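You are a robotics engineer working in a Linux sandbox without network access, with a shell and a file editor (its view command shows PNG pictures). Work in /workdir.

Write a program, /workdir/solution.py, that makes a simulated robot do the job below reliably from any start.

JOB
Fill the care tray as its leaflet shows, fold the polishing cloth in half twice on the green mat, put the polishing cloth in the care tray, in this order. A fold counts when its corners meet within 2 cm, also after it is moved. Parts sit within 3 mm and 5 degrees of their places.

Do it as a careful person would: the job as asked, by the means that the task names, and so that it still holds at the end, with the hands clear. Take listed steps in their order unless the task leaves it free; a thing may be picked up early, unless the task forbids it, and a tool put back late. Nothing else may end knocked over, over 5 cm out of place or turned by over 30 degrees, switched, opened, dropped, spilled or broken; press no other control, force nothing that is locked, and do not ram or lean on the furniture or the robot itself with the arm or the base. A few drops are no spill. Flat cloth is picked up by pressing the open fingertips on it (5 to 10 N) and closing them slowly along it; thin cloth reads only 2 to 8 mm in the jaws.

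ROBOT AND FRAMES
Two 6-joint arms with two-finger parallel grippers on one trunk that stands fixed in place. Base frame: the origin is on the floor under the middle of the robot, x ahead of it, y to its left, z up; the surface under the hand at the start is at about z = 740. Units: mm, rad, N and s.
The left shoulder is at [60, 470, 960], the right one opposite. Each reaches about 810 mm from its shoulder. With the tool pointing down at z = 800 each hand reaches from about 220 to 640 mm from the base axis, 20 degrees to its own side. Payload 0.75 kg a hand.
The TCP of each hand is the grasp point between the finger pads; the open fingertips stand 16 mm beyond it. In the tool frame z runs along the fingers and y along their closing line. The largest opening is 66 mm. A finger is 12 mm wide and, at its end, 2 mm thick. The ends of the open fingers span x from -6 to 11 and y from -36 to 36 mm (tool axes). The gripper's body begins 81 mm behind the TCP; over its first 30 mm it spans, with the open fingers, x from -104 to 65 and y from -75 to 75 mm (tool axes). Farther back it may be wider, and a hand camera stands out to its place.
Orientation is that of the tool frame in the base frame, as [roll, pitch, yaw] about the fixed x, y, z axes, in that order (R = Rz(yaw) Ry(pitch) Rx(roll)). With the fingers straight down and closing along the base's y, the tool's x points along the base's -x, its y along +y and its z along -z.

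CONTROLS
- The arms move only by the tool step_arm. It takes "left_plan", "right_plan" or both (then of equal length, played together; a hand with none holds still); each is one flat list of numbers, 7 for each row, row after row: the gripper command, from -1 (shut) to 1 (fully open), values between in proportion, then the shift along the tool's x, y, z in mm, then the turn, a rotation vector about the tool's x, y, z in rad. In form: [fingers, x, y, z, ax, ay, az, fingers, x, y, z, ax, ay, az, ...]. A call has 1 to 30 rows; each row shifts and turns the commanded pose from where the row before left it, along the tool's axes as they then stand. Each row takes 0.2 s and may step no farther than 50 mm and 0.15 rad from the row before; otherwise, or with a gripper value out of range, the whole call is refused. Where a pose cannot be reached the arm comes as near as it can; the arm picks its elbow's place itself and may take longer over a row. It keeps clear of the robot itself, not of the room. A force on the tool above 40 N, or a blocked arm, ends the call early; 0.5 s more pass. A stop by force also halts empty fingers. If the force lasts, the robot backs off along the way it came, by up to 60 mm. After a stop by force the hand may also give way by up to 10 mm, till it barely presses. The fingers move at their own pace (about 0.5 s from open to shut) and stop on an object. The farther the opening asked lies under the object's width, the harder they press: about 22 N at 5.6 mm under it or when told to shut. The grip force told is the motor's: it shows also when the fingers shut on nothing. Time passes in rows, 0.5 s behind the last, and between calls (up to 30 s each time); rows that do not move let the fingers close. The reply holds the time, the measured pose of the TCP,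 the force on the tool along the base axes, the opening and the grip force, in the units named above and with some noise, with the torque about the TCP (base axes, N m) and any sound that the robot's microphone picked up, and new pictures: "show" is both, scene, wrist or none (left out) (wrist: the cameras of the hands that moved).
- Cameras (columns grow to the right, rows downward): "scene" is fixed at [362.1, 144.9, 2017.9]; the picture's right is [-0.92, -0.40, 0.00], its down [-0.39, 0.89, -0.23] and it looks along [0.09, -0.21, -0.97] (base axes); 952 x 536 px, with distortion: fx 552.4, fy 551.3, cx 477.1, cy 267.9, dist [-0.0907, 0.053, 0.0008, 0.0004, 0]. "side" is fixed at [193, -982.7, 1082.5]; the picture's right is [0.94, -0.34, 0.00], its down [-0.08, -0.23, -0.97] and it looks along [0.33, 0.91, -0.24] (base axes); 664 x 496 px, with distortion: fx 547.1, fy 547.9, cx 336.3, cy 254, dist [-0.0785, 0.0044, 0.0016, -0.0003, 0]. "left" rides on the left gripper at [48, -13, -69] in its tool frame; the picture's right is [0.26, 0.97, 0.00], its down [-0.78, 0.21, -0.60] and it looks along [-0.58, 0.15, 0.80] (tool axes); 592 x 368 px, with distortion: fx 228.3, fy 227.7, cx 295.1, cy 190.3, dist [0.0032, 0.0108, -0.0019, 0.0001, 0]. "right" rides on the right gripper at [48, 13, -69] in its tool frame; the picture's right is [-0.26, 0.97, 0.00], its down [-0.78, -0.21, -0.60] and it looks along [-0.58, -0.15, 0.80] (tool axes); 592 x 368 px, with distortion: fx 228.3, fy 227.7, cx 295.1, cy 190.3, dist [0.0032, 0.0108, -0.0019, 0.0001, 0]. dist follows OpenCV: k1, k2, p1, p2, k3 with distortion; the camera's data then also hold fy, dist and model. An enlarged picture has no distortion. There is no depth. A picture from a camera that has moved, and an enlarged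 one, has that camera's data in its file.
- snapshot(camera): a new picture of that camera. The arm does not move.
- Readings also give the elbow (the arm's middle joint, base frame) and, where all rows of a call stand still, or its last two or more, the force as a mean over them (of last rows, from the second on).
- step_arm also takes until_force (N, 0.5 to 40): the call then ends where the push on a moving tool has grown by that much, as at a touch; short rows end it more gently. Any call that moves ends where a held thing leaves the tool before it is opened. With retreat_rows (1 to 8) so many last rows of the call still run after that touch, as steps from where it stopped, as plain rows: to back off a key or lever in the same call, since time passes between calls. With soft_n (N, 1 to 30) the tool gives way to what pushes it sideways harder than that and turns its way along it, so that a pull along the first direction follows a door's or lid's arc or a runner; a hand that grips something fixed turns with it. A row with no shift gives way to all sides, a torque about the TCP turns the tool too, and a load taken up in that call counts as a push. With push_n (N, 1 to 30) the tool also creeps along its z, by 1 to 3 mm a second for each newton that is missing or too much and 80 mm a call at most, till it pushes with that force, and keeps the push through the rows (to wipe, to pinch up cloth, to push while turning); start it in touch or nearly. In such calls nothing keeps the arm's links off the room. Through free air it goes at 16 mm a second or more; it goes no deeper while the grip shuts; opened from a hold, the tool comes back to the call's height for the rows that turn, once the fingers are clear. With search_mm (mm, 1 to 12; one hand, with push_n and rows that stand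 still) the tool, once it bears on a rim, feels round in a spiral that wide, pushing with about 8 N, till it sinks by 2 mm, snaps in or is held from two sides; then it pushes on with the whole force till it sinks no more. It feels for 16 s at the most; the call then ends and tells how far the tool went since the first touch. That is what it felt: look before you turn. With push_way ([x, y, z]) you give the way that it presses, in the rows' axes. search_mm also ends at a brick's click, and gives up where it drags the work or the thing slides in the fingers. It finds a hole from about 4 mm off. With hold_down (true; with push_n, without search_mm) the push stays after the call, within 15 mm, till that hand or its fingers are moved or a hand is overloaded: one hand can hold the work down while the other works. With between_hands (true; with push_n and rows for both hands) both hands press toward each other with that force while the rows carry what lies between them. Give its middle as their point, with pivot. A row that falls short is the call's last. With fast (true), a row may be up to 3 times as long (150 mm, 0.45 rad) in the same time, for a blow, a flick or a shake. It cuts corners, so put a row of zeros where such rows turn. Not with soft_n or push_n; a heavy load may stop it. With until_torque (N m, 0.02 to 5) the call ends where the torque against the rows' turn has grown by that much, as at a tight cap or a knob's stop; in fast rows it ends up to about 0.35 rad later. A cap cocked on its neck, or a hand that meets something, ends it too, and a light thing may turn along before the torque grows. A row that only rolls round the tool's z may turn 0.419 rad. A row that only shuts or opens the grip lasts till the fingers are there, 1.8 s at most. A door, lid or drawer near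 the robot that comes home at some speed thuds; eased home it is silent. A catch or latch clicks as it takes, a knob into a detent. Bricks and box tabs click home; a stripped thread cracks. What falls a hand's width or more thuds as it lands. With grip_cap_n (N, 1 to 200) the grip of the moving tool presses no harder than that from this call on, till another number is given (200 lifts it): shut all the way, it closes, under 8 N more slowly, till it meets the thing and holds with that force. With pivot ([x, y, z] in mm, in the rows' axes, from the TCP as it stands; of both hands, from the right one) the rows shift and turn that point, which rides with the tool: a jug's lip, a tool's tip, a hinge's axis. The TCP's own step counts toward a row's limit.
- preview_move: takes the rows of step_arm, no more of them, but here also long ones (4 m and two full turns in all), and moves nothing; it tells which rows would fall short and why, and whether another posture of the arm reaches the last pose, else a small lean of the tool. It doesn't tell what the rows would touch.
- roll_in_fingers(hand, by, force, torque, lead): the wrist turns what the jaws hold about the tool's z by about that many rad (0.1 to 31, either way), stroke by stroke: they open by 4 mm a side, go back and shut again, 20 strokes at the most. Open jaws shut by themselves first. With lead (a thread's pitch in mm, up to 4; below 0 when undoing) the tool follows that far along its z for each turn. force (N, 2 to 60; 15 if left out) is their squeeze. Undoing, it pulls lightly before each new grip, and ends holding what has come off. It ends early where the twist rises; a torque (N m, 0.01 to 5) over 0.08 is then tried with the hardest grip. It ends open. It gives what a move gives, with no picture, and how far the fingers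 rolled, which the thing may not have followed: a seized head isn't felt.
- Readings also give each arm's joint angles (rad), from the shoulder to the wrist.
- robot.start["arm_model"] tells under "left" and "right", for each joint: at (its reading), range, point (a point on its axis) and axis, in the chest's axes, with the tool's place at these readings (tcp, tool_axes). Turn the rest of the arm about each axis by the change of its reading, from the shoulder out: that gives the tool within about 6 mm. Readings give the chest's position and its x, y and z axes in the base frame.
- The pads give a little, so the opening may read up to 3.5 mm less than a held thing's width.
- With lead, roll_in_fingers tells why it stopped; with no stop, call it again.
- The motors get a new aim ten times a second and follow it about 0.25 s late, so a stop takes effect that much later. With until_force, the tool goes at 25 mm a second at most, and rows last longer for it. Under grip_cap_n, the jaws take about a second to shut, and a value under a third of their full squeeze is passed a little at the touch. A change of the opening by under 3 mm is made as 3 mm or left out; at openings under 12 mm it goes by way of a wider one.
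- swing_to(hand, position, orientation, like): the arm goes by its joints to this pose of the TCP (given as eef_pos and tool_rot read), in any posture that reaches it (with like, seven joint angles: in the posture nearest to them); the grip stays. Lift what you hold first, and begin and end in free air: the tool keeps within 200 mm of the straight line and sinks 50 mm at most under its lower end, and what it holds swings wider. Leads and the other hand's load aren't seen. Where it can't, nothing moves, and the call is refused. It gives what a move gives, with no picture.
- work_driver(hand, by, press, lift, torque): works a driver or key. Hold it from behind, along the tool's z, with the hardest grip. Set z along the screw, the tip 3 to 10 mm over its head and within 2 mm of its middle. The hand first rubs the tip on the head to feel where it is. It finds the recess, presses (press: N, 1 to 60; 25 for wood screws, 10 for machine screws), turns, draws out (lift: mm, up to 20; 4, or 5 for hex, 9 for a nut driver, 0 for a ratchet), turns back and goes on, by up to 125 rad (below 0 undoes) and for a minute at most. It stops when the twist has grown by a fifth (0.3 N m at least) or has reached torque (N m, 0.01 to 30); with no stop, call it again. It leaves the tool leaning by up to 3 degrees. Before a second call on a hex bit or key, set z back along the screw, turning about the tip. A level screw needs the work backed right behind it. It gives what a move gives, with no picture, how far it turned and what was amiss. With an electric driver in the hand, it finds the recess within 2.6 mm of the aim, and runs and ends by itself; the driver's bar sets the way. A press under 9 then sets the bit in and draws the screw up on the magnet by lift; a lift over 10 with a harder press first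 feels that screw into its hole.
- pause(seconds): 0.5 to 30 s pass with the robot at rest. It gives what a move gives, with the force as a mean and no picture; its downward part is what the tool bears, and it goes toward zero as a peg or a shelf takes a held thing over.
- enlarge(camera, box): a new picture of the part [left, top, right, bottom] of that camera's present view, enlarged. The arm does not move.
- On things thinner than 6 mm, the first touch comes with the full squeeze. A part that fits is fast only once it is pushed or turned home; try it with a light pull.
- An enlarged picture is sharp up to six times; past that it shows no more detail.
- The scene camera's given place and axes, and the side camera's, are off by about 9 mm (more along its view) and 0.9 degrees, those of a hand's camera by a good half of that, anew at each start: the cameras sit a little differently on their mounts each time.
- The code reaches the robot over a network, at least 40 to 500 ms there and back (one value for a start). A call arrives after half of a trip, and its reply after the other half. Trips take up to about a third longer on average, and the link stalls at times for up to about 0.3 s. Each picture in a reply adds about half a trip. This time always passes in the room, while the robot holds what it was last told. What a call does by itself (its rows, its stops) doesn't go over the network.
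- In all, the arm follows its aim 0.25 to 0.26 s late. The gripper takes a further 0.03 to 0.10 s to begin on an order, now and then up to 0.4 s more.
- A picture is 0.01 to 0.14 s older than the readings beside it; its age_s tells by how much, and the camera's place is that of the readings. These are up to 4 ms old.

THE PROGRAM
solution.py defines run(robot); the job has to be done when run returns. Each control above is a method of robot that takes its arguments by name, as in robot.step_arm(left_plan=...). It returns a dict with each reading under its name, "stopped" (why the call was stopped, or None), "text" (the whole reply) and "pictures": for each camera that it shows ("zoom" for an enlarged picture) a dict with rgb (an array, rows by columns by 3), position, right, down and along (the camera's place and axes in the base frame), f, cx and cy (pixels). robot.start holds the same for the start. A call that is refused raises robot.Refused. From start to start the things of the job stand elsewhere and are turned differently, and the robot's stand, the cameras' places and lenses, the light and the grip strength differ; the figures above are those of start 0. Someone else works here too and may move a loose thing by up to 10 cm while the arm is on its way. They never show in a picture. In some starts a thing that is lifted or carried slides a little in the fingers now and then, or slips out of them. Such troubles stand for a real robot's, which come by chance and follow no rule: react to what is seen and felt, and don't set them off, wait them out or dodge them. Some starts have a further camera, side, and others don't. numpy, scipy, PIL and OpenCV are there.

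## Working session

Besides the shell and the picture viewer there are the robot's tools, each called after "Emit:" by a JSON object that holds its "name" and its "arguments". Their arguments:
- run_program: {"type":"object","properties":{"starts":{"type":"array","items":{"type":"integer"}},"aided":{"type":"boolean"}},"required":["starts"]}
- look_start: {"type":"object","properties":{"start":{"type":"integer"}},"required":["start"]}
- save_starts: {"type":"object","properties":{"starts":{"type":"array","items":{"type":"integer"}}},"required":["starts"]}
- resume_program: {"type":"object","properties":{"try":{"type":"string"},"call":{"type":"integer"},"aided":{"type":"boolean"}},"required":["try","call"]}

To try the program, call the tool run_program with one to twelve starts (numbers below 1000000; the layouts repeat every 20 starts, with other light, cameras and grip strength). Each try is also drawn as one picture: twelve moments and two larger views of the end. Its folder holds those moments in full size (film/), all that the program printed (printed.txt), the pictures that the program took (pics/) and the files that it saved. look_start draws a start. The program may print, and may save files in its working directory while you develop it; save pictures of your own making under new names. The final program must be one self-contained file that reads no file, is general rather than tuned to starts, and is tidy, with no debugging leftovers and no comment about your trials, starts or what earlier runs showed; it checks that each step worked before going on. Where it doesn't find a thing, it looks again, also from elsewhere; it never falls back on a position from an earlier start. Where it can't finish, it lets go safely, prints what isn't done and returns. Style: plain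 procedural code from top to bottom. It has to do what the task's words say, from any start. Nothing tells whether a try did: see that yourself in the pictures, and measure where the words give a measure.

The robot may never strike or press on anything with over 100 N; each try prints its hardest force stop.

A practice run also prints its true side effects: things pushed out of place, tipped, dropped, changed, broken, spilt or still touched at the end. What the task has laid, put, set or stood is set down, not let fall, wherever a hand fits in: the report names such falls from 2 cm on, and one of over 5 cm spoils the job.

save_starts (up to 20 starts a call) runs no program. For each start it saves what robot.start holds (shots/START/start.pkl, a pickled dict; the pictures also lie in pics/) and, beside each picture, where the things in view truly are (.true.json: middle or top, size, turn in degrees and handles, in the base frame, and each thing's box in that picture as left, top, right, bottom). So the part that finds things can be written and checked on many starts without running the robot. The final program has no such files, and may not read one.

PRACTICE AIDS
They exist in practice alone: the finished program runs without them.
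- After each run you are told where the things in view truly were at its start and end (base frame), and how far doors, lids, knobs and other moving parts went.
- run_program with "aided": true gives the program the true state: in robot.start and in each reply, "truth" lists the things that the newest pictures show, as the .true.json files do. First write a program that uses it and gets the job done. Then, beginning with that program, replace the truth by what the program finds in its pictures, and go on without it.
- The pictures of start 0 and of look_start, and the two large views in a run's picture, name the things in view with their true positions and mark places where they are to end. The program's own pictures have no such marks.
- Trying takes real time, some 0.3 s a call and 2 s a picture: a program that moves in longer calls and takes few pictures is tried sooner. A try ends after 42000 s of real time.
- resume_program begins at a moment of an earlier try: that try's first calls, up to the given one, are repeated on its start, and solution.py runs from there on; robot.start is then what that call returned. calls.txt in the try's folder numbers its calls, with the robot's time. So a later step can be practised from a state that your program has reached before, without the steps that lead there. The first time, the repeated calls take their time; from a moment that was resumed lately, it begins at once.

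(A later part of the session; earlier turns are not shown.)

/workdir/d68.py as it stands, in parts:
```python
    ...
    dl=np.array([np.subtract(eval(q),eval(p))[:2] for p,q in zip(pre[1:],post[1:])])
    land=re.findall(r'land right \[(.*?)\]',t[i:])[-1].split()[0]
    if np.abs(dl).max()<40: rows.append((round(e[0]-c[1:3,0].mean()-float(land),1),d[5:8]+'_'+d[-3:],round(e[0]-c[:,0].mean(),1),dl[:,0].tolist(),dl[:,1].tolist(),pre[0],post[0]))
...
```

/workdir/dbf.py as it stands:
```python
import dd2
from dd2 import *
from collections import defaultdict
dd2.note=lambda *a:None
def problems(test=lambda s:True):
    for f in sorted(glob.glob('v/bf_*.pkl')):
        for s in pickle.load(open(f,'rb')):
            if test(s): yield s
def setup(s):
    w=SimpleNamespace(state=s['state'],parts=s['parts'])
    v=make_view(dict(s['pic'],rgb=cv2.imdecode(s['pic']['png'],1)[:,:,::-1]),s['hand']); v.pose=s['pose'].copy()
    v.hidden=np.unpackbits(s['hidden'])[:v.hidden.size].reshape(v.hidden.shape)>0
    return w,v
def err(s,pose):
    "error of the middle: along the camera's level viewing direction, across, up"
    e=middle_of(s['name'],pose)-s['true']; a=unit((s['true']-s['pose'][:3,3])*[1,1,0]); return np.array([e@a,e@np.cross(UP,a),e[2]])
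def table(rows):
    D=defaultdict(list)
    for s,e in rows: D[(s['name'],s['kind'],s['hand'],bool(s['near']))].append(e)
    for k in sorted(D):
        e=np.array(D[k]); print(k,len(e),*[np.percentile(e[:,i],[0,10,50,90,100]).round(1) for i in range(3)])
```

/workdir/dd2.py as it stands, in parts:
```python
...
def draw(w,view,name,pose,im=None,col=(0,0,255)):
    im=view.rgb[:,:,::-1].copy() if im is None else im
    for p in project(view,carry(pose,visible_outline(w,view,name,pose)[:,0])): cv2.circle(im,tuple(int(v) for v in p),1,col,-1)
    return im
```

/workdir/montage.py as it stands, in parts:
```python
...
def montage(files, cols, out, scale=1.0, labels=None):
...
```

```bash
cd /workdir && cat > d93.py <<'E'
from dbf import *
ims=[]
for s in problems(lambda s:s['kind']=='check_hold'):
    e=err(s,s['res'][0]); g=err(s,s['guesses'][0])
    if abs(e[2])>3.5 or abs(g[2])>4.5:
        print(s['run'],s['k'],s['name'],s['hand'],int(s['near']),'guess',g.round(1),'fit',e.round(1),round(s['res'][1],2))
        if abs(e[2])>3.5 and 'stick' in s['name']:
            w,v=setup(s); ims.append(cv2.resize(draw(w,v,s['name'],s['res'][0]),(640,400)))
if ims: montage(ims[:9],3,'v/a.png')
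E
python3 d93.py | cut -c1-150
```

```text
096_start401 105 wax brush right 1 guess [ 1.4  0.  -0.3] fit [ 4.   0.1 -6.5] 0.64
096_start402 137 oil bottle right 1 guess [ 0.3  0.4 -3.3] fit [ 0.4 -0.2 -3.7] 0.55
096_start402 224 beech stick right 1 guess [ 2.7  1.1 -1.3] fit [ 3.   1.1 -5.6] 0.75
096_start402 230 beech stick right 1 guess [ 2.8 -0.7 -6.9] fit [  3.1  -1.4 -22.5] 0.68
096_start402 233 beech stick right 1 guess [  3.1  -1.3 -22.9] fit [  3.3  -1.2 -21.2] 0.69
096_start403 134 oil bottle right 1 guess [ 2.7 -0.7 -4.7] fit [ 2.3 -0.8 -7.2] 0.57
096_start405 76 polish tin right 1 guess [ 0.8  1.2 -5.2] fit [-0.1  0.8 -3.9] 0.64
096_start405 131 oil bottle right 1 guess [2.1 2.1 1.4] fit [2.2 1.6 7.6] 0.67
096_start405 137 oil bottle right 1 guess [2.1 1.  5.8] fit [2.3 1.2 6.1] 0.7
096_start405 143 oil bottle right 1 guess [2.9 0.6 6.4] fit [3.5 1.1 8.1] 0.7
096_start405 149 oil bottle right 1 guess [2.4 1.3 7.6] fit [2.6 1.4 7.1] 0.73
096_start405 155 oil bottle right 1 guess [ 2.2 -0.3  7.1] fit [ 2.3 -0.3  6.8] 0.67
096_start405 161 oil bottle right 1 guess [ 2.  -0.4  7. ] fit [ 2.1 -0.3  7.1] 0.69
096_start405 167 oil bottle right 1 guess [3.  0.3 7.4] fit [3.1 0.4 7.4] 0.72
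096_start405 173 oil bottle right 1 guess [2.6 0.1 7.2] fit [2.7 0.2 7.2] 0.72
096_start405 179 oil bottle right 0 guess [2.  0.1 8. ] fit [ 3.9 -0.8 -0.4] 0.71
096_start405 352 beech stick right 1 guess [2.4 0.5 6.2] fit [ 2.5  0.3 -1.9] 0.78
096_start405 387 white stick right 1 guess [ 1.2 -0.3 -3.9] fit [ 0.9 -0.3 -4. ] 0.82
096_start406 89 wax brush left 0 guess [ 0.3 -1.  -6.9] fit [ 0.  -0.6 -5.4] 0.51
096_start406 219 beech stick right 1 guess [-0.8 -1.1  1.6] fit [-0.4 -0.7 -5. ] 0.74
096_start406 236 white stick left 0 guess [ 0.1 -1.   5.3] fit [-0.1 -1.1  1.5] 0.85
096_start410 60 polish tin left 0 guess [-0.3 -0.3  5.5] fit [ 0.  -0.1  0.8] 0.73
098_start414 268 white stick right 1 guess [ 0.5 -1.1  4.9] fit [ 0.7 -1.3 -0.4] 0.91
098_start418 108 wax brush right 1 guess [ 0.9 -0.6 21. ] fit [ 2.  -0.3  9.8] 0.72
098_start418 114 wax brush right 1 guess [0.7 0.1 9.1] fit [1.2 0.1 0.1] 0.93
098_start420 231 beech stick right 1 guess [-0.7 -0.8 -5. ] fit [-0.4 -0.5 -5.4] 0.7
098_start420 234 beech stick right 1 guess [-0.2 -1.1 -5.7] fit [-0.4 -1.1  1.3] 0.83
098_start421 105 wax brush right 1 guess [ 1.6  0.2 -5.9] fit [ 1.6  0.4 -0. ] 0.93
098_start430 254 white stick right 1 guess [-0.5 -0.1  5.7] fit [-0.8  0.   4.8] 0.77
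098_start430 260 white stick right 1 guess [-1.1  0.   4.5] fit [-1.2  0.2  4.5] 0.8
098_start430 265 white stick right 1 guess [-2.3  0.5  4. ] fit [-2.5  0.6  4.6] 0.79
098_start430 271 white stick right 1 guess [-1.9 -1.   4.8] fit [-1.9 -0.9  4. ] 0.79
098_start430 277 white stick right 1 guess [-2.1 -0.9  4.8] fit [-2.1 -0.9  3.3] 0.81
104_start461 127 oil bottle left 0 guess [ 1.1 -0.7  5.9] fit [ 2.  -0.3  0.7] 0.84
104_start461 156 beech pen left 0 guess [-2.7  0.6  6.3] fit [-2.5  0.9  5.9] 0.57
104_start461 189 white pen left 0 guess [-4.   1.1  5. ] fit [-4.1  1.3  4.3] 0.56
104_start462 147 beech pen left 0 guess [-3.   0.2  5.2] fit [-2.9  0.2  3.7] 0.8
104_start468 72 polish tin right 1 guess [2.  0.7 5.8] fit [ 1.8  0.5 -0.4] 0.88
104_start468 132 oil bottle right 1 guess [1.1 0.6 5.6] fit [0.4 0.4 2.1] 0.84
104_start468 209 beech stick left 0 guess [-0.2  0.9  6.3] fit [-0.1  0.4  2.2] 0.86
104_start474 220 beech stick right 1 guess [ 0.4 -0.6 -0.7] fit [ 1.3 -1.  -4.9] 0.86
104_start474 226 beech stick right 1 guess [ 1.  -0.5 -4.4] fit [ 1.2 -0.4 -5.8] 0.89
104_start474 232 beech stick right 1 guess [ 2.5 -0.8 -5.5] fit [ 2.7 -0.7 -5.5] 0.9
104_start474 236 beech stick right 1 guess [ 2.4  0.9 -6.6] fit [ 2.8  1.  -6.9] 0.71
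```

View /workdir/v/a.png

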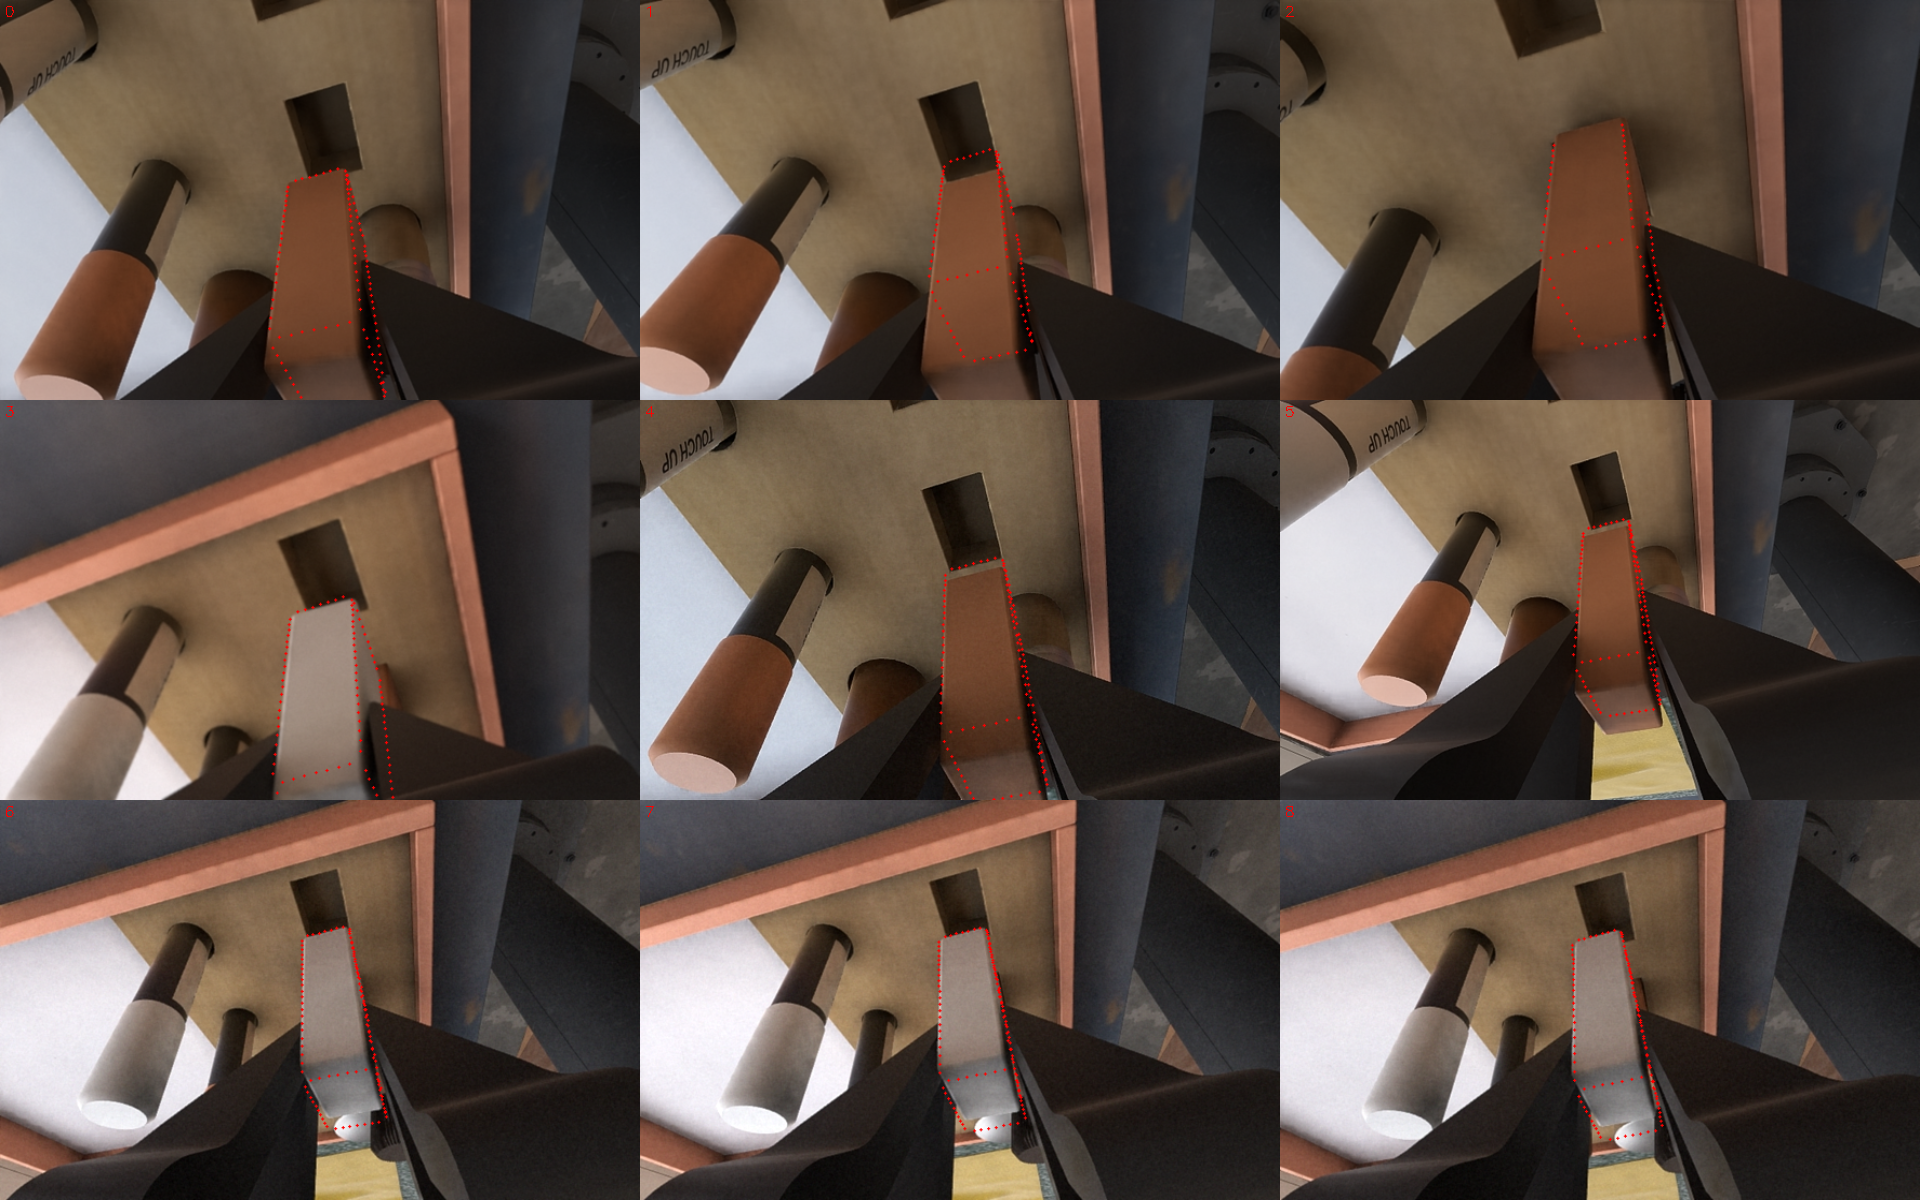

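```bash
cd /workdir && cat s2_eye.py
```

```text
# ---------------------------------------------------------------- cameras

def make_view(picture, name):
    """A picture with its lens, in log colours. Its pose has the axes right, down and along."""
    axes = squared_up(np.array([picture["right"], picture["down"], picture["along"]]).T)
    rgb = np.ascontiguousarray(picture["rgb"][:, :, :3])
    log = np.log(cv2.GaussianBlur(rgb.astype(np.float32), (0, 0), 0.7) + 12)
    red, green, blue = np.moveaxis(log, -1, 0)
    return SimpleNamespace(
        name=name, told=frame(picture["position"], axes), pose=None, joints=None,
        focal=np.array([picture["f"], picture.get("fy", picture["f"])]),
        centre=np.array([picture["cx"], picture["cy"]]), dist=np.array(picture.get("dist", np.zeros(5)), float),
        size=np.array(rgb.shape[1::-1]), hidden=np.zeros(rgb.shape[:2], bool),
        log=log, tint=np.stack([0.6 * green, red - green, blue - green], -1), likeness={})


def project(view, points):
    local = (np.asarray(points, float) - view.pose[:3, 3]) @ view.pose[:3, :3]
    x, y = np.moveaxis(local[..., :2] / np.maximum(local[..., 2:], 1e-3), -1, 0)
    k1, k2, p1, p2, k3 = view.dist
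    r = np.minimum(x * x + y * y, 4)
    stretch = 1 + r * (k1 + r * (k2 + r * k3))
    bent = [x * stretch + 2 * p1 * x * y + p2 * (r + 2 * x * x), y * stretch + 2 * p2 * x * y + p1 * (r + 2 * y * y)]
    return np.stack(bent, -1) * view.focal + view.centre


def sample(image, pixels):
    """The image's values at these pixels; NaN outside it."""
    flat = np.clip(pixels, -9, 9999).astype(np.float32).reshape(-1, 2)
    padded = np.resize(flat, (len(flat) // 1000 + 1, 1000, 2))
    values = cv2.remap(image.astype(np.float32, copy=False), padded, None, cv2.INTER_LINEAR,
                       borderMode=cv2.BORDER_CONSTANT, borderValue=(np.nan,) * 4)
    return values.reshape((-1,) + image.shape[2:])[:len(flat)].reshape(pixels.shape[:-1] + image.shape[2:])


def hide(view, points, margin=2):
    """Mark the pixels that a convex body with these corners covers."""
    depth = (points - view.pose[:3, 3]) @ view.pose[:3, 2] - 5
    near, far = points[depth < 0], points[depth >= 0]
    if len(far) < 3:
        return
    share = depth[depth >= 0, None] / (depth[depth >= 0, None] - depth[depth < 0])
    cut = (far[:, None] + share[..., None] * (near - far[:, None])).reshape(-1, 3)
    outline = cv2.convexHull(np.clip(project(view, np.vstack([far, cut])), -2e4, 2e4).round().astype(np.int32))
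    mask = cv2.fillConvexPoly(np.zeros(view.hidden.shape, np.uint8), outline, 1)
    view.hidden |= cv2.dilate(mask, np.ones((2 * margin + 1,) * 2, np.uint8)) > 0


def finger_blocks(gap):
    """The corners of the convex pieces of both fingers, in the tip frame."""
    rings = [np.array([(x, gap / 2 + y, z) for x in ranges[:2] for y in ranges[2:]]) for z, *ranges in FINGER]
    return [np.vstack(pair) * [1, side, 1] for side in (1, -1) for pair in zip(rings, rings[1:])]


def place_view(w, view):
    if view.name == "scene":
        view.pose = nudged(view.told, w.state[SCENE])
    else:
        view.pose = true_pose(w, view.name, view.joints) @ w.arms[view.name].lens


def loosen(w, hand, kept):
    """Keep only this share of the arm's passing error, which the model of its joints leaves out."""
    slack = np.arange(UNKNOWNS)[ARM[hand]][18:]
    w.state[slack] *= kept
    w.spread[slack] *= kept
    w.spread[:, slack] *= kept
    w.spread[slack, slack] += (1 - kept ** 2) * SLACK_SPREAD ** 2


def look(w, name, around=None):
    """A new picture from that camera; enlarged on the points `around`, if given."""
    if around is None:
        view = make_view(call(w, "snapshot", camera=name)["pictures"][name], name)
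    else:
        whole = w.lenses[name]
        whole.joints = None
        place_view(w, whole)
        pixels, size = project(whole, around), whole.size
        half = size / 2 * np.clip((np.ptp(pixels, axis=0) / size).max(), 1 / 6, 0.9)
        middle = np.clip((pixels.min(0) + pixels.max(0)) / 2, half, size - half)
        box = [float(value) for value in np.r_[middle - half, middle + half]]
        view = make_view(call(w, "enlarge", camera=name, box=box)["pictures"]["zoom"], name)
    if name == "scene":
        place_view(w, view)
        return view
    arm, view.joints = w.arms[name], read_joints(w, name)
    pose = chain(arm, view.joints)[0]
    if arm.last_look is not None:
        travel = difference(pose, arm.last_look)
        loosen(w, name, np.exp(-np.linalg.norm(travel[:3]) / 150 - np.linalg.norm(travel[3:]) - 0.01))
    arm.last_look = pose
    place_view(w, view)
    for block in finger_blocks(w.reading[name + "_finger_gap"]):
        hide(view, carry(view.pose @ np.linalg.inv(arm.lens), block), int(2 + view.focal[0] / 200))
    return view


# ---------------------------------------------------------------- edges
# An outline is an array of rows: a point on an edge, the way along the edge, the way inward.

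def straight(start, end, inward, count):
    start, end = np.array(start, float), np.array(end, float)
    points = start + (end - start) * ((np.arange(count) + 1) / (count + 1))[:, None]
    return np.stack(np.broadcast_arrays(points, unit(end - start), np.array(inward, float)), 1)


def oblong(middle, half, count):
    corners = np.array(middle, float) + np.array([(1, 1, 0), (-1, 1, 0), (-1, -1, 0), (1, -1, 0)]) * [*half, 0]
    sides = zip(corners, np.roll(corners, -1, 0))
    return np.vstack([straight(a, b, np.cross(UP, unit(b - a)), count) for a, b in sides])


def ring(middle, radius, count):
    outward = np.array([heading(angle) for angle in np.arange(count) * 2 * np.pi / count])
    return np.stack([middle + radius * outward, np.cross(UP, outward), -outward], 1)


def carry_outline(pose, outline):
    return outline @ pose[:3, :3].T + np.array([1, 0, 0])[:, None] * pose[:3, 3]


def find_edges(view, shade, outline, reach, least):
    """Search across an outline for the largest rise of `shade` toward its inside.

    A shade of several channels is searched for the largest change. Returns the pixels found,
    the normals there, and which rows were found and which could be seen at all."""
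    points = outline[:, 0]
    pixels = project(view, points)
    along = unit(project(view, points + 0.1 * outline[:, 1]) - pixels)
    normals = along[:, ::-1] * [-1, 1]
    normals *= np.sign(((project(view, points + 0.1 * outline[:, 2]) - pixels) * normals).sum(1))[:, None]
    width = 4 + int(min(reach, 16) / 4)
    offsets = np.arange(-int(2 * reach) - width, int(2 * reach) + width + 1) / 2
    line = pixels[:, None] + offsets[:, None] * normals[:, None]
    masked = np.where(view.hidden.reshape(view.hidden.shape + (1,) * (shade.ndim - 2)), np.float32(np.nan), shade)
    profile = sum(sample(masked, line + k * along[:, None]) for k in (-1, 0, 1)) / 3
    taps = np.arange(-width, width + 1)
    kernel = taps * np.exp(-2.0 * (taps / width) ** 2)
    rise = np.lib.stride_tricks.sliding_window_view(profile, len(kernel), axis=1) @ (kernel / kernel[taps > 0].sum())
    rise = np.nan_to_num(np.linalg.norm(rise, axis=2) if rise.ndim == 3 else rise, nan=-9)
    rows, best = np.arange(len(points)), np.clip(rise.argmax(1), 1, rise.shape[1] - 2)
    before, peak, after = (rise[rows, best + k] for k in (-1, 0, 1))
    visible = (rise[:, rise.shape[1] // 2] > -9) & ((points - view.pose[:3, 3]) @ view.pose[:3, 2] > 20)
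    found = (peak > least) & (peak >= np.maximum(before, after)) & (np.minimum(before, after) > -9)
    across = offsets[best + width] + 0.25 * (before - after) / np.minimum(before - 2 * peak + after, -1e-9) * found
    return pixels + across[:, None] * normals, normals, found, visible


def edge_slopes(view, points, normals):
    """How many pixels an edge moves across itself for each mm that its point moves."""
    pixels = project(view, points)
    return np.stack([((project(view, points + 0.1 * axis) - pixels) * normals).sum(1) for axis in np.eye(3)], 1) * 10


def twist_slopes(slopes, points, origin):
    return np.hstack([slopes, np.cross(points - origin, slopes)])


def robust_step(slopes, misses, scale, stiffness, offset):
    """One Gauss-Newton step that gives little weight to large misses, and the new stiffness."""
    weights = 1 / (1 + (misses / scale) ** 2) ** 2 / max(scale, 0.8) ** 2
    stiffer = stiffness + slopes.T @ (slopes * weights[:, None])
    return np.linalg.solve(stiffer, slopes.T @ (weights * misses) - stiffness @ offset), stiffer


def reaches(first):
    """Search widths in pixels, shrinking from the first one."""
    return [first * 0.6 ** k for k in range(12) if first * 0.6 ** k > 3] + [3, 2]


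# ---------------------------------------------------------------- calibration on mat and tray

def bench_z(w):
    return w.state[2]


def mat_pose(w):
    return frame(w.state[:3], turn(UP * w.state[3]))


def tray_pose(w):
    return frame([*w.state[4:6], bench_z(w)], turn(UP * w.state[6]))


def hole_pose(w, name):
    """The pose of that part when it sits in its hole."""
    return tray_pose(w) @ frame((*PARTS[name]["hole"], INSERT_TOP - HOLE_DEPTH))


def hole_outline(name):
    part = PARTS[name]
    middle = np.array([*part["hole"], INSERT_TOP])
    if "box" in part:
        return oblong(middle, np.add(part["box"], CLEARANCE), 6)
    return ring(middle, part["width"] / 2 + CLEARANCE, 12 + round(part["width"] / 2))


def rim_outline(eye):
    """Where the tray's red walls end, for a camera at `eye` in the tray's frame."""
    foot, top = (oblong(UP * height, TRAY_HALF, 30) for height in (0, TRAY_TOP))
    inner = oblong(UP * TRAY_TOP, np.subtract(TRAY_HALF, TRAY_WALL), 30) * [[1], [1], [-1]]
    facing = ((eye - top[:, 0]) * top[:, 2]).sum(1) < 0
    return np.vstack([foot[facing], inner[facing], top[~facing]])


def landmark_edges(w, view, kind, reach):
    """The found edges of the mat, the tray's rim or its empty holes: points, pixels, normals, number in sight."""
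    red, green, blue = np.moveaxis(view.log, -1, 0)
    if kind == "mat":
        outline = carry_outline(mat_pose(w), oblong(UP * MAT_TOP, MAT_HALF, 60))
        outline = outline[unit(view.pose[:3, 3] - outline[:, 0])[:, 2] > 0.42]
        shade = np.where(red - blue > 0.25, np.float32(np.nan), green - 0.3 * red - 0.7 * blue)
    elif kind == "rim":
        outline = carry_outline(tray_pose(w), rim_outline(carry(np.linalg.inv(tray_pose(w)), view.pose[:3, 3])))
        shade = red - green
    else:
        outline = carry_outline(tray_pose(w), np.vstack([hole_outline(name) for name in PARTS if name not in w.seated]))
        shade = -(red + green) / 2
    pixels, normals, found, visible = find_edges(view, shade, outline, reach, 0.05)
    return outline[found, 0], pixels[found], normals[found], visible.sum()


def calibrate(w, view, kinds, reach, blur=1.0):
    """Refine the unknowns on a picture that is sharp to `blur` pixels. Returns whether its edges fit."""
    before, stiffness = w.state.copy(), np.linalg.inv(w.spread)
    for width in blur * np.array(reaches(reach / blur)):
        edges = [landmark_edges(w, view, kind, width) for kind in kinds]
        local = [carry(np.linalg.inv(mat_pose(w) if kind == "mat" else tray_pose(w)), found[0])
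                 for kind, found in zip(kinds, edges)]
        for scale in (width, width / 2, width / 3):
            rows, misses = [], []
            for kind, own, (_, pixels, normals, _) in zip(kinds, local, edges):
                pose = mat_pose(w) if kind == "mat" else tray_pose(w)
                points = carry(pose, own)
                slopes, row = edge_slopes(view, points, normals), np.zeros((len(points), UNKNOWNS))
                row[:, [0, 1, 2, 3] if kind == "mat" else [4, 5, 2, 6]] = \
                    twist_slopes(slopes, points, pose[:3, 3])[:, [0, 1, 2, 5]]
                if view.name == "scene":
                    row[:, SCENE] = -twist_slopes(slopes, points, view.pose[:3, 3])
                else:
                    tip = (view.pose @ np.linalg.inv(w.arms[view.name].lens))[:3, 3]
                    twists = error_twists(w, view.name, view.joints)
                    row[:, ARM[view.name]] = -twist_slopes(slopes, points, tip) @ twists
                rows.append(row)
                misses.append(((pixels - project(view, points)) * normals).sum(1))
            misses = np.concatenate(misses)
            step, stiffer = robust_step(np.vstack(rows), misses, scale, stiffness, w.state - before)
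            w.state = w.state + step
            place_view(w, view)
    good, visible = (np.abs(misses) < 0.9 * blur).sum(), sum(found[3] for found in edges)
    if good < 12 or good < 0.5 * visible:
        w.state = before
        place_view(w, view)
        return False
    w.spread = np.linalg.inv(stiffer)
    w.parts.update({name: hole_pose(w, name) for name in w.seated})
    return True


def find_lens(w, hand):
    """Find where the hand's camera sits from the open fingertips, seen against a bright ground."""
    arm, outline = w.arms[hand], []
    for side in (1, -1):
        y = w.reading[hand + "_finger_gap"] / 2
        outline += [straight((5, y * side, 0), (-5, y * side, 0), (0, 0.3 * side, -1), 14),
                    straight((5, (y + 1.8) * side, 0), (7.6, (y + 7.6) * side, -13), (-1, 0, 0), 14),
                    straight((-5, y * side, 0), (-9.8, (y + 1.4) * side, -13), (0, side, 0), 14)]
    outline, told = np.vstack(outline), arm.lens
    view = look(w, hand, carry(true_pose(w, hand), [(x, y, 0) for x in (-28, 28) for y in (-58, 58)]))
    view.hidden[:] = False
    view.pose = told
    shade = np.exp(view.log[..., 0]) / -255
    shifts = np.mgrid[-21:22:1.5, -21:22:1.5, -21:22:1.5].reshape(3, -1).T
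    inward = unit(np.cross(outline[:, 0] - told[:3, 3], outline[:, 1]))
    inward *= 1.2 * np.sign((inward * outline[:, 2]).sum(1))[:, None]
    contrast = np.nan_to_num(sample(shade, project(view, outline[:, 0] + inward - shifts[:, None]))
                             - sample(shade, project(view, outline[:, 0] - inward - shifts[:, None])))
    view.pose = shifted(told, shifts[np.minimum(contrast, 0.3).sum(1).argmax()])
    stiffness = np.diag(1 / np.r_[[7.0] * 3, np.radians([0.35] * 3)] ** 2)
    for width in reaches(9):
        pixels, normals, found, _ = find_edges(view, shade, outline, width, 0.08)
        points, pixels, normals = outline[found, 0], pixels[found], normals[found]
        for scale in (width, width / 2):
            misses = ((pixels - project(view, points)) * normals).sum(1)
            slopes = -twist_slopes(edge_slopes(view, points, normals), points, view.pose[:3, 3])
            view.pose = nudged(view.pose, robust_step(slopes, misses, scale, stiffness, difference(view.pose, told))[0])
    if (np.abs(misses) < 1).sum() < 0.7 * len(outline):
        return False
    arm.lens = view.pose
    return True
```

```bash
cd /workdir
cat d70.py; cat d71.py; for d in runs/096_* runs/097_* runs/098_* runs/102_* runs/104_* runs/108_*; do [ -f $d/notes.txt ] && awk -v d=${d##*/} '/^fold 2/{on=1; s=d" "$3" t"$7" p"$9} on&&/land|felt|jog|swept|closed|shut|weak/{gsub(/ +/," "); s=s"|"$0} on&&/lifted/{print s"|"$0; on=0}' $d/notes.txt; done | sed 's/_start/_/; s/ land left//g; s/ land right//g; s/ *\[ */[/g; s/ *\]/]/g; s/| /|/g; s/  */ /g' | awk '{print $(NF-1), $0}' | sort -n | cut -d' ' -f2- | cut -c1-250
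```

```text
import glob,re,sys
rows=[]
for d in sorted(sum([glob.glob(f'runs/{r}_*') for r in sys.argv[1:]],[])):
    try: t=open(d+'/notes.txt').read()
    except: continue
    for m in re.finditer(r'fold 2: (.*?)\n(.*?)(?=fold 2:|carry|\Z)',t,re.S):
        b=m[2]; g=lambda p:(re.findall(p,b) or [''])
        sw=g(r'swept \[(.*?)\] \[(.*?)\] (\S+)')[0]
        if not sw: continue
        jog=g(r'jog (\S+) \[(.*?)\] \[(.*?)\] (\S+)')[0]
        f2=g(r'FOLD2 worst (\d+)')[0]; lf=g(r'lifted (\S+ \S+)')[0]; cl=g(r'closed (\S+ \S+)')[0]; wk=g(r'weak (\S+ \S+)')[0]; sh=g(r'shut (\S+ \S+)')[0]
        f1=g(r'FOLD1 gaps (\d+ \d+)')[0]
        rows.append((float(lf.split()[0]) if lf else 99, re.sub(' +',' ',f"{d[5:8]}_{d[-3:]} {m[1].split()[2]},{m[1].split()[4]} jog {jog[1]} sw {sw[0]}|{sw[1]} F{sw[2]} c {cl} w {wk} s {sh} l {lf} f1 {f1} -> {f2} {'STOP' if 'left the tool' in b else ''}")))
for _,r in sorted(rows): print(r)
# geometry of each 2-layer scoop against the truth
import glob,re,sys,pickle,numpy as np
from types import SimpleNamespace
G={}; exec(''.join(open(f).read() for f in sorted(glob.glob('s[0-6]_*.py'))),G); globals().update(G)
rows=[]
for d in sorted(sum([glob.glob(f'runs/{r}_start*') for r in sys.argv[1:]],[])):
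    try: t=open(d+'/notes.txt').read(); L=pickle.load(open(d+'/log.pkl','rb'))
    except: continue
    if 'fold 2:' not in t: continue
    ck=re.findall(r'checkpoint (\w+) after call (\d+)',t[:t.index('fold 2:')])
    if not ck: continue
    w=SimpleNamespace(**pickle.load(open(f'{d}/ckpt_{ck[-1][0]}.pkl','rb'))); k0=int(ck[-1][1])
    if k0>=len(L): continue
    hand=re.search(r'fold 2: (\w+)',t)[1]
    ks=[k for k in range(k0,len(L)) if L[k][1].get('push_n')==9.0]
    if not ks: continue
    k=ks[0]; cor=lambda r:[np.array(x['own_corners']) for x in r.get('truth',[]) if x['name']=='polishing cloth']
    C=[cor(r)[0] for n,kw,r in L[k0-3:k] if r['pictures'] and cor(r)][-1]
    C=carry(mat_pose(w),C-w.true_mat+[0,0,2])
    inw=unit((C[2]-C[3])*[1,1,0]); al=np.cross(UP,inw)
    out=[]
    for j in (k-1,k):
        w.reading=L[j][2]; o,i=fingertips(w,hand,inw); P=true_pose(w,hand)
        out.append(f"x {(o-C[3])@al+72:5.1f} {(i-C[3])@al+72:5.1f} d {(o-C[0])@inw:5.1f} {(i-C[0])@inw:5.1f} F {np.round(np.array(w.reading[hand+'_force'])@np.c_[al,inw,UP]).astype(int)}")
    b=t[t.index('fold 2:'):]; lf=re.search(r'lifted (\S+)',b); f2=re.search(r'FOLD2 worst (\d+)',b)
    rows.append((float(lf[1]) if lf else 99,f"{d[5:8]}_{d[-3:]} {hand[0]} N-F {(C[0]-C[3])@al:4.1f} {(C[0]-C[3])@inw:4.1f} | {' | '.join(out)} | lean {np.degrees(np.arcsin(P[:3,2]@al)):.1f} l {lf and lf[1]} -> {f2 and f2[1]}"))
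for _,r in sorted(rows): print(r)
108_503 left t0 p60|[-0.7 -1.6]|felt[-10.1 41.][3. 2.3] 14.1|jog 1.4[1.9 37.5][0.9 6.4] 9.9|swept[29.3 32.4][1. 1.9] 11.6|closed 3.2 33|shut 2.9 33| lifted 2.5 33
098_413 left t12 p90|[-2.3 -3.1]|[1.7 0.6]|felt[-13. 38.8][3.7 2.9] 6.1|jog 1.3[1. 36.1][1.7 7.6] 11.7|swept[24.2 29.9][1.9 3.5] 10.7|closed 5.9 5|weak 5.9 4.7|shut 3.3 30| lifted 2.6 30
098_414 left t0 p60|[-0.8 0.8]|felt[-13. 38.5][3.5 2.7] 9.2|jog 1.5[1. 36.4][1.2 7.1] 15.3|swept[23.5 29.8][1.2 3.] 10.4|closed 6.5 8|weak 6.5 7.0|shut 4.2 27| lifted 2.7 26
104_461 left t18 p90|[-1.6 -1.7]|felt[-11.6 39.8][2.8 2.3] 10.9|jog 1.5[-0.8 35.2][0.8 6.2] 13.7|swept[28.1 30.8][1.5 2.2] 11.8|closed 2.8 31|shut 2.7 31| lifted 2.7 31
104_470 left t0 p60|[-0.6 -0.2]|felt[-11.8 39.4][3.7 2.9] 15.5|jog 1.5[-3. 32.8][1.3 6.7] 11.1|swept[27. 29.8][1.9 2.8] 16.3|closed 3.0 33|shut 2.8 33| lifted 2.8 33
104_461 left t18 p90|[-1.8 -2.]|felt[-10.3 41.1][2.6 2.2] 8.9|jog 1.3[0.5 36.1][0.9 6.2] 7.6|swept[26.3 33.3][1.1 3.1] 13.9|closed 7.3 7|weak 6.9 4.9|shut 4.1 31| lifted 2.9 31
108_503 left t0 p60|[-0.4 -0.3]|felt[-12.3 39.5][3.2 2.4] 8.4|jog 1.7[-1.5 34.8][0.6 6.3] 8.7|swept[28.6 34.2][2.4 4.1] 10.7|closed 5.8 33|shut 4.7 32| lifted 2.9 33
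096_406 left t6 p90|[0.1 -0.8]|felt[-9.1 42.5][2.2 1.8] 10.6|jog 1.5[2.8 40.9][0.3 6.] 8.0|swept[31.4 34.3][0.9 1.8] 9.3|closed 3.0 34|shut 3.0 33| lifted 3.0 33
096_410 left t0 p60|[-2.7 -1.4]|felt[-8.5 43.5][2.9 2.5] 10.3|jog 1.3[3.3 41.6][1.2 7.1] 9.5|swept[32. 37.6][2.3 4.] 11.2|closed 5.9 6|weak 5.4 4.7|shut 3.0 33| lifted 3.0 33
104_470 left t0 p60|[-1.3 -2.1]|felt[-10.4 41.2][3.6 3.] 15.3|jog 1.8[0.9 36.7][1.2 6.9] 13.5|swept[28.8 33.][3.6 4.9] 11.2|closed 4.4 33|shut 4.0 33| lifted 3.0 33
096_400 right t0 p0|[-1.9 3.7]|[2.2 -2.7]|[1.3 2.4]|[-1.2 -2.2]|felt[-8.6 43.8][7. 6.] 7.5|jog 1.3[5.9 44.2][4.7 9.7] 3.4|swept[35.6 39.7][4.9 6.] 10.6|closed 4.2 7|weak 4.2 5.9|shut 3.1 24| lifted 3.1 24
104_463 left t0 p60|[-2. -2.4]|[1.9 1.2]|felt[-14.4 37.4][2.9 2.] 5.9|jog 0.9[-1.4 33.9][1. 6.9] 1.0|swept[24.1 30.3][1.1 2.6] 10.1|closed 6.4 7|weak 6.4 6.4|shut 4.5 26| lifted 3.8 26
098_420 right t0 p0|[-1.7 0.8]|felt[-16.2 36.2][6.1 4.9] 11.7|jog 0.8[-2.7 33.][4.1 9.3] 5.4|swept[25.9 30.][4.1 5.] 12.8|closed 4.2 34|shut 4.2 33| lifted 4.2 33
098_418 left t6 p90|[-1.2 -1.]|felt[-11.5 39.7][2.5 1.7] 7.2|jog 1.2[-4.3 31.7][0.5 5.8] 10.2|swept[25.5 29.8][0.5 1.7] 17.1|closed 4.4 33|shut 4.4 33| lifted 4.4 33
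104_466 left t6 p90|[-2.4 -2.3]|[1.8 2.1]|felt[-14.9 36.5][3.1 2.1] 6.2|jog 1.7[-4.6 31.][0.4 5.9] 9.1|swept[20.6 26.9][0.8 2.7] 12.8|closed 6.6 6|weak 6.5 5.7|shut 4.6 32| lifted 4.4 33
096_402 left t6 p90|[-1.8 1.3]|felt[-11.3 40.4][3.1 2.3] 5.8|jog 1.4[0.6 37.7][0.9 6.7] -0.4|swept[23.3 29.3][1.1 2.8] 14.2|closed 6.2 10|weak 6.0 9.2|shut 4.8 33| lifted 4.8 33
096_408 left t0 p30|[-1.3 -1.3]|felt[-8.5 43.][2.9 2.] 6.4|jog 1.4[0.6 38.5][0.6 6.5] 13.6|swept[27.7 34.1][1. 2.7] 10.6|closed 6.6 6|weak 6.6 5.8|shut 5.1 29| lifted 4.8 29
097_402 left t6 p90|[-1.9 -1.1]|felt[-11.6 40.][2.7 2.] 6.8|jog 1.4[1. 36.6][0.6 6.5] 14.8|swept[23.9 29.9][1. 2.7] 11.9|closed 6.2 12|shut 4.8 33| lifted 4.8 33
097_407 left t6 p30|[-1.4 -1.2]|felt[-11. 40.4][4.4 3.8] 12.2|jog 1.3[-0.8 35.4][2.4 8.2] 14.5|swept[27.9 34.3][2.7 4.5] 11.4|closed 6.7 4|weak 6.7 4.6|shut 5.2 25| lifted 4.8 25
098_412 left t6 p90|[-0.5 0.7]|felt[-12.5 39.][2.8 2.] 12.1|jog 1.4[-2. 33.6][0.6 6.1] 12.2|swept[25.9 30.7][0.9 2.3] 6.4|closed 5.0 32|shut 5.0 33| lifted 4.8 33
098_417 left t6 p90|[-2.9 -2.7]|[2.6 3.3]|[-1.5 -1.3]|felt[-11. 40.3][3.2 2.5] 8.6|jog 1.5[1.4 37.][1.1 6.8] 12.3|swept[25. 30.][1.2 2.6] 12.3|closed 5.1 27|shut 4.8 28| lifted 4.8 28
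098_430 left t0 p60|[-2.3 -2.1]|felt[-9.9 41.1][2.9 2.5] 13.3|jog 1.4[3.9 39.2][1.1 6.9] 13.8|swept[24.9 31.7][1.2 3.2] 12.7|closed 7.1 11|weak 6.8 10.3|shut 4.8 33| lifted 4.8 33
096_401 left t18 p90|[0.6 -0.2]|felt[-8.3 42.3][2.9 2.1] 14.0|jog 1.3[-1.5 37.][0.7 6.] 10.0|swept[23.7 29.9][0.9 2.6] 12.3|closed 6.5 6|weak 6.2 5.5|shut 5.0 24| lifted 5.0 24
104_462 left t6 p90|[-0.1 -0.5]|felt[-11.4 40.1][3.6 2.6] 2.9|jog 1.2[2.8 38.6][1.4 7.4] 14.9|swept[25.2 31.8][1.3 3.1] 13.3|closed 6.8 6|weak 6.5 4.7|shut 5.0 20| lifted 5.0 20
104_464 left t24 p30|[-2.4 -1.9]|felt[-10.8 40.7][2.9 2.3] 7.1|jog 1.5[1.1 36.7][0.8 6.3] 9.1|swept[27.7 34.][1.7 3.4] 12.4|closed 6.5 6|weak 6.5 5.6|shut 5.0 28| lifted 5.0 28
104_473 left t12 p90|[-1.1 -1.9]|felt[-10.1 41.7][3.1 2.8] 11.1|jog 1.4[-0.4 35.5][1.4 7.2] 12.5|swept[24.8 31.][1.6 3.4] 11.4|closed 6.5 12|weak 6.5 11.0|shut 5.0 33| lifted 5.0 33
108_501 left t24 p90|[-1.3 -1.8]|felt[-11.1 41.1][2.9 2.2] 6.3|jog 1.3[2.8 38.][0.9 6.5] 12.1|swept[23.4 30.][0.9 2.7] 11.1|closed 6.8 9|weak 6.5 8.1|shut 5.0 33| lifted 5.0 32
108_505 left t18 p30|[1.9 0.]|felt[-12.4 39.2][3.3 2.1] 9.5|jog 1.0[-2.8 32.8][1. 6.4] 6.0|swept[23.5 28.7][1.1 2.5] 10.3|closed 5.4 23|shut 5.2 23| lifted 5.0 23
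108_507 left t6 p30|[-0.5 -0.5]|felt[-12.1 39.4][3.6 2.9] 8.1|jog 1.7[0.1 35.4][1.3 7.] 17.0|swept[24.6 30.5][1.9 3.6] 9.1|closed 6.1 12|weak 6.1 13.1|shut 5.0 33| lifted 5.0 33
098_419 left t6 p90|[-0.1 -1.4]|felt[-11.4 40.1][3.5 2.7] 6.6|jog 1.5[1.6 37.1][1.2 6.9] 10.2|swept[24.8 31.1][1.5 3.3] 12.1|closed 6.6 13|weak 6.2 12.8|shut 5.1 33| lifted 5.1 33
104_474 left t0 p60|[-0.8 -0.3]|felt[-13.1 39.1][3.5 2.6] 5.3|jog 1.7[-0.3 35.1][0.9 6.7] 12.8|swept[25.4 31.8][1.4 3.4] 14.3|closed 6.7 7|weak 6.7 7.0|shut 5.1 33| lifted 5.1 33
096_403 left t0 p60|[-1.1 -0.6]|felt[-9.2 42.5][2.8 2.] 12.0|jog 1.6[4.3 42.3][0.4 6.4] 16.2|swept[29.4 35.3][0.8 2.6] 8.7|closed 6.2 12|weak 6.2 11.9|shut 5.3 27| lifted 5.3 27
098_415 left t6 p60|[-0.3 0.5]|felt[-12.7 39.1][2.9 2.2] 11.8|jog 1.1[-4.4 31.4][1.1 6.5] 10.2|swept[22.7 28.7][1.3 2.9] 13.5|closed 6.2 9|weak 6.2 9.2|shut 5.3 22| lifted 5.3 23
108_509 left t12 p90|[-2. -1.6]|felt[-11.7 40.5][3.1 2.4] 8.5|jog 1.9[3.5 38.9][0.5 6.2] 10.4|swept[23.1 29.5][0.9 2.9] 10.7|closed 6.7 8|weak 6.4 7.9|shut 5.4 22| lifted 5.4 22
098_416 left t6 p90|[-0.3 -1.5]|felt[-10.3 41.4][2.8 2.3] 11.5|jog 1.6[0.8 36.5][0.7 6.3] 13.1|swept[24.8 31.7][0.9 3.] 13.7|closed 7.2 9|weak 7.2 8.0|shut 6.5 17| lifted 6.1 18
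096_405 left t18 p30|[-2.2 -1.6]|felt[-8.7 43.1][3.4 2.7] 7.1|jog 1.8[3.3 41.7][0.9 6.9] 15.9|swept[30.9 37.7][1.2 3.4] 10.9|closed 7.1 4|weak 7.1 4.6|shut 6.2 10| lifted 6.2 10
098_425 left t18 p30|[-0.4 -1.5]|felt[-11.8 40.2][3.3 2.4] 5.4|jog 1.8[2.3 38.2][0.6 6.6] 15.3|swept[23.9 30.9][1. 3.2] 12.3|closed 7.4 8|weak 7.2 7.1|shut 6.2 15| lifted 6.2 14
104_469 left t6 p90|[0.1 0.5]|felt[-12. 39.][2.6 1.9] 9.5|jog 1.9[0.5 36.1][0. 5.6] 8.3|swept[20. 26.9][0.5 2.7] 11.5|closed 7.2 6|weak 7.0 5.2|shut 6.2 10| lifted 6.2 10
096_409 left t6 p90|[-2. -2.1]|felt[-7.3 43.5][2.8 2.4] 10.0|jog 1.7[0.9 39.1][0.7 6.6] 12.3|swept[29.8 36.8][1. 3.2] 9.7|closed 7.3 4|weak 7.3 4.8|shut 5.9 12| lifted 6.3 12
098_421 left t18 p90|[-2.9 -3.3]|[2.6 2.9]|[-0.3 0.4]|felt[-12.2 39.][3.2 2.6] 12.5|jog 1.5[-5.2 31.5][1.1 6.5] 11.0|swept[20.3 28.][1.2 3.6] 13.2|closed 8.1 7|weak 7.8 6.1|shut 7.0 10| lifted 7.0 11
096_404 left t6 p90|[-0.9 -2.9]|[0. 2.9]|[-1.5 -2.4]|[1.1 3.4]|felt[-11.1 39.6][3. 2.3] 15.6|jog 1.1[-1.9 36.1][1.2 6.7] 10.1|swept[25.2 32.5][1.2 3.1] 8.7|closed 7.5 8|weak 7.5 8.5|shut 7.1 11| lifted 7.1 11
102_413 left t12 p90|[-1. -1.4]|felt[-10.1 41.1][3.5 2.9] 14.7|jog 1.2[-1.9 34.7][1.7 7.2] 12.0|swept[22.7 31.6][1.6 4.] 13.6|closed 9.2 30|weak 9.2 30.2|shut 8.2 27| lifted 7.9 27
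104_468 left t0 p30|[1.2 -0.4]|felt[-12.1 39.6][3.6 2.3] 8.2|jog 1.9[3.2 38.8][0.4 6.6] 17.0|swept[28.8 36.9][1.3 3.9] 0.7|closed 8.5 29|shut 8.5 28| lifted 8.5 29
```

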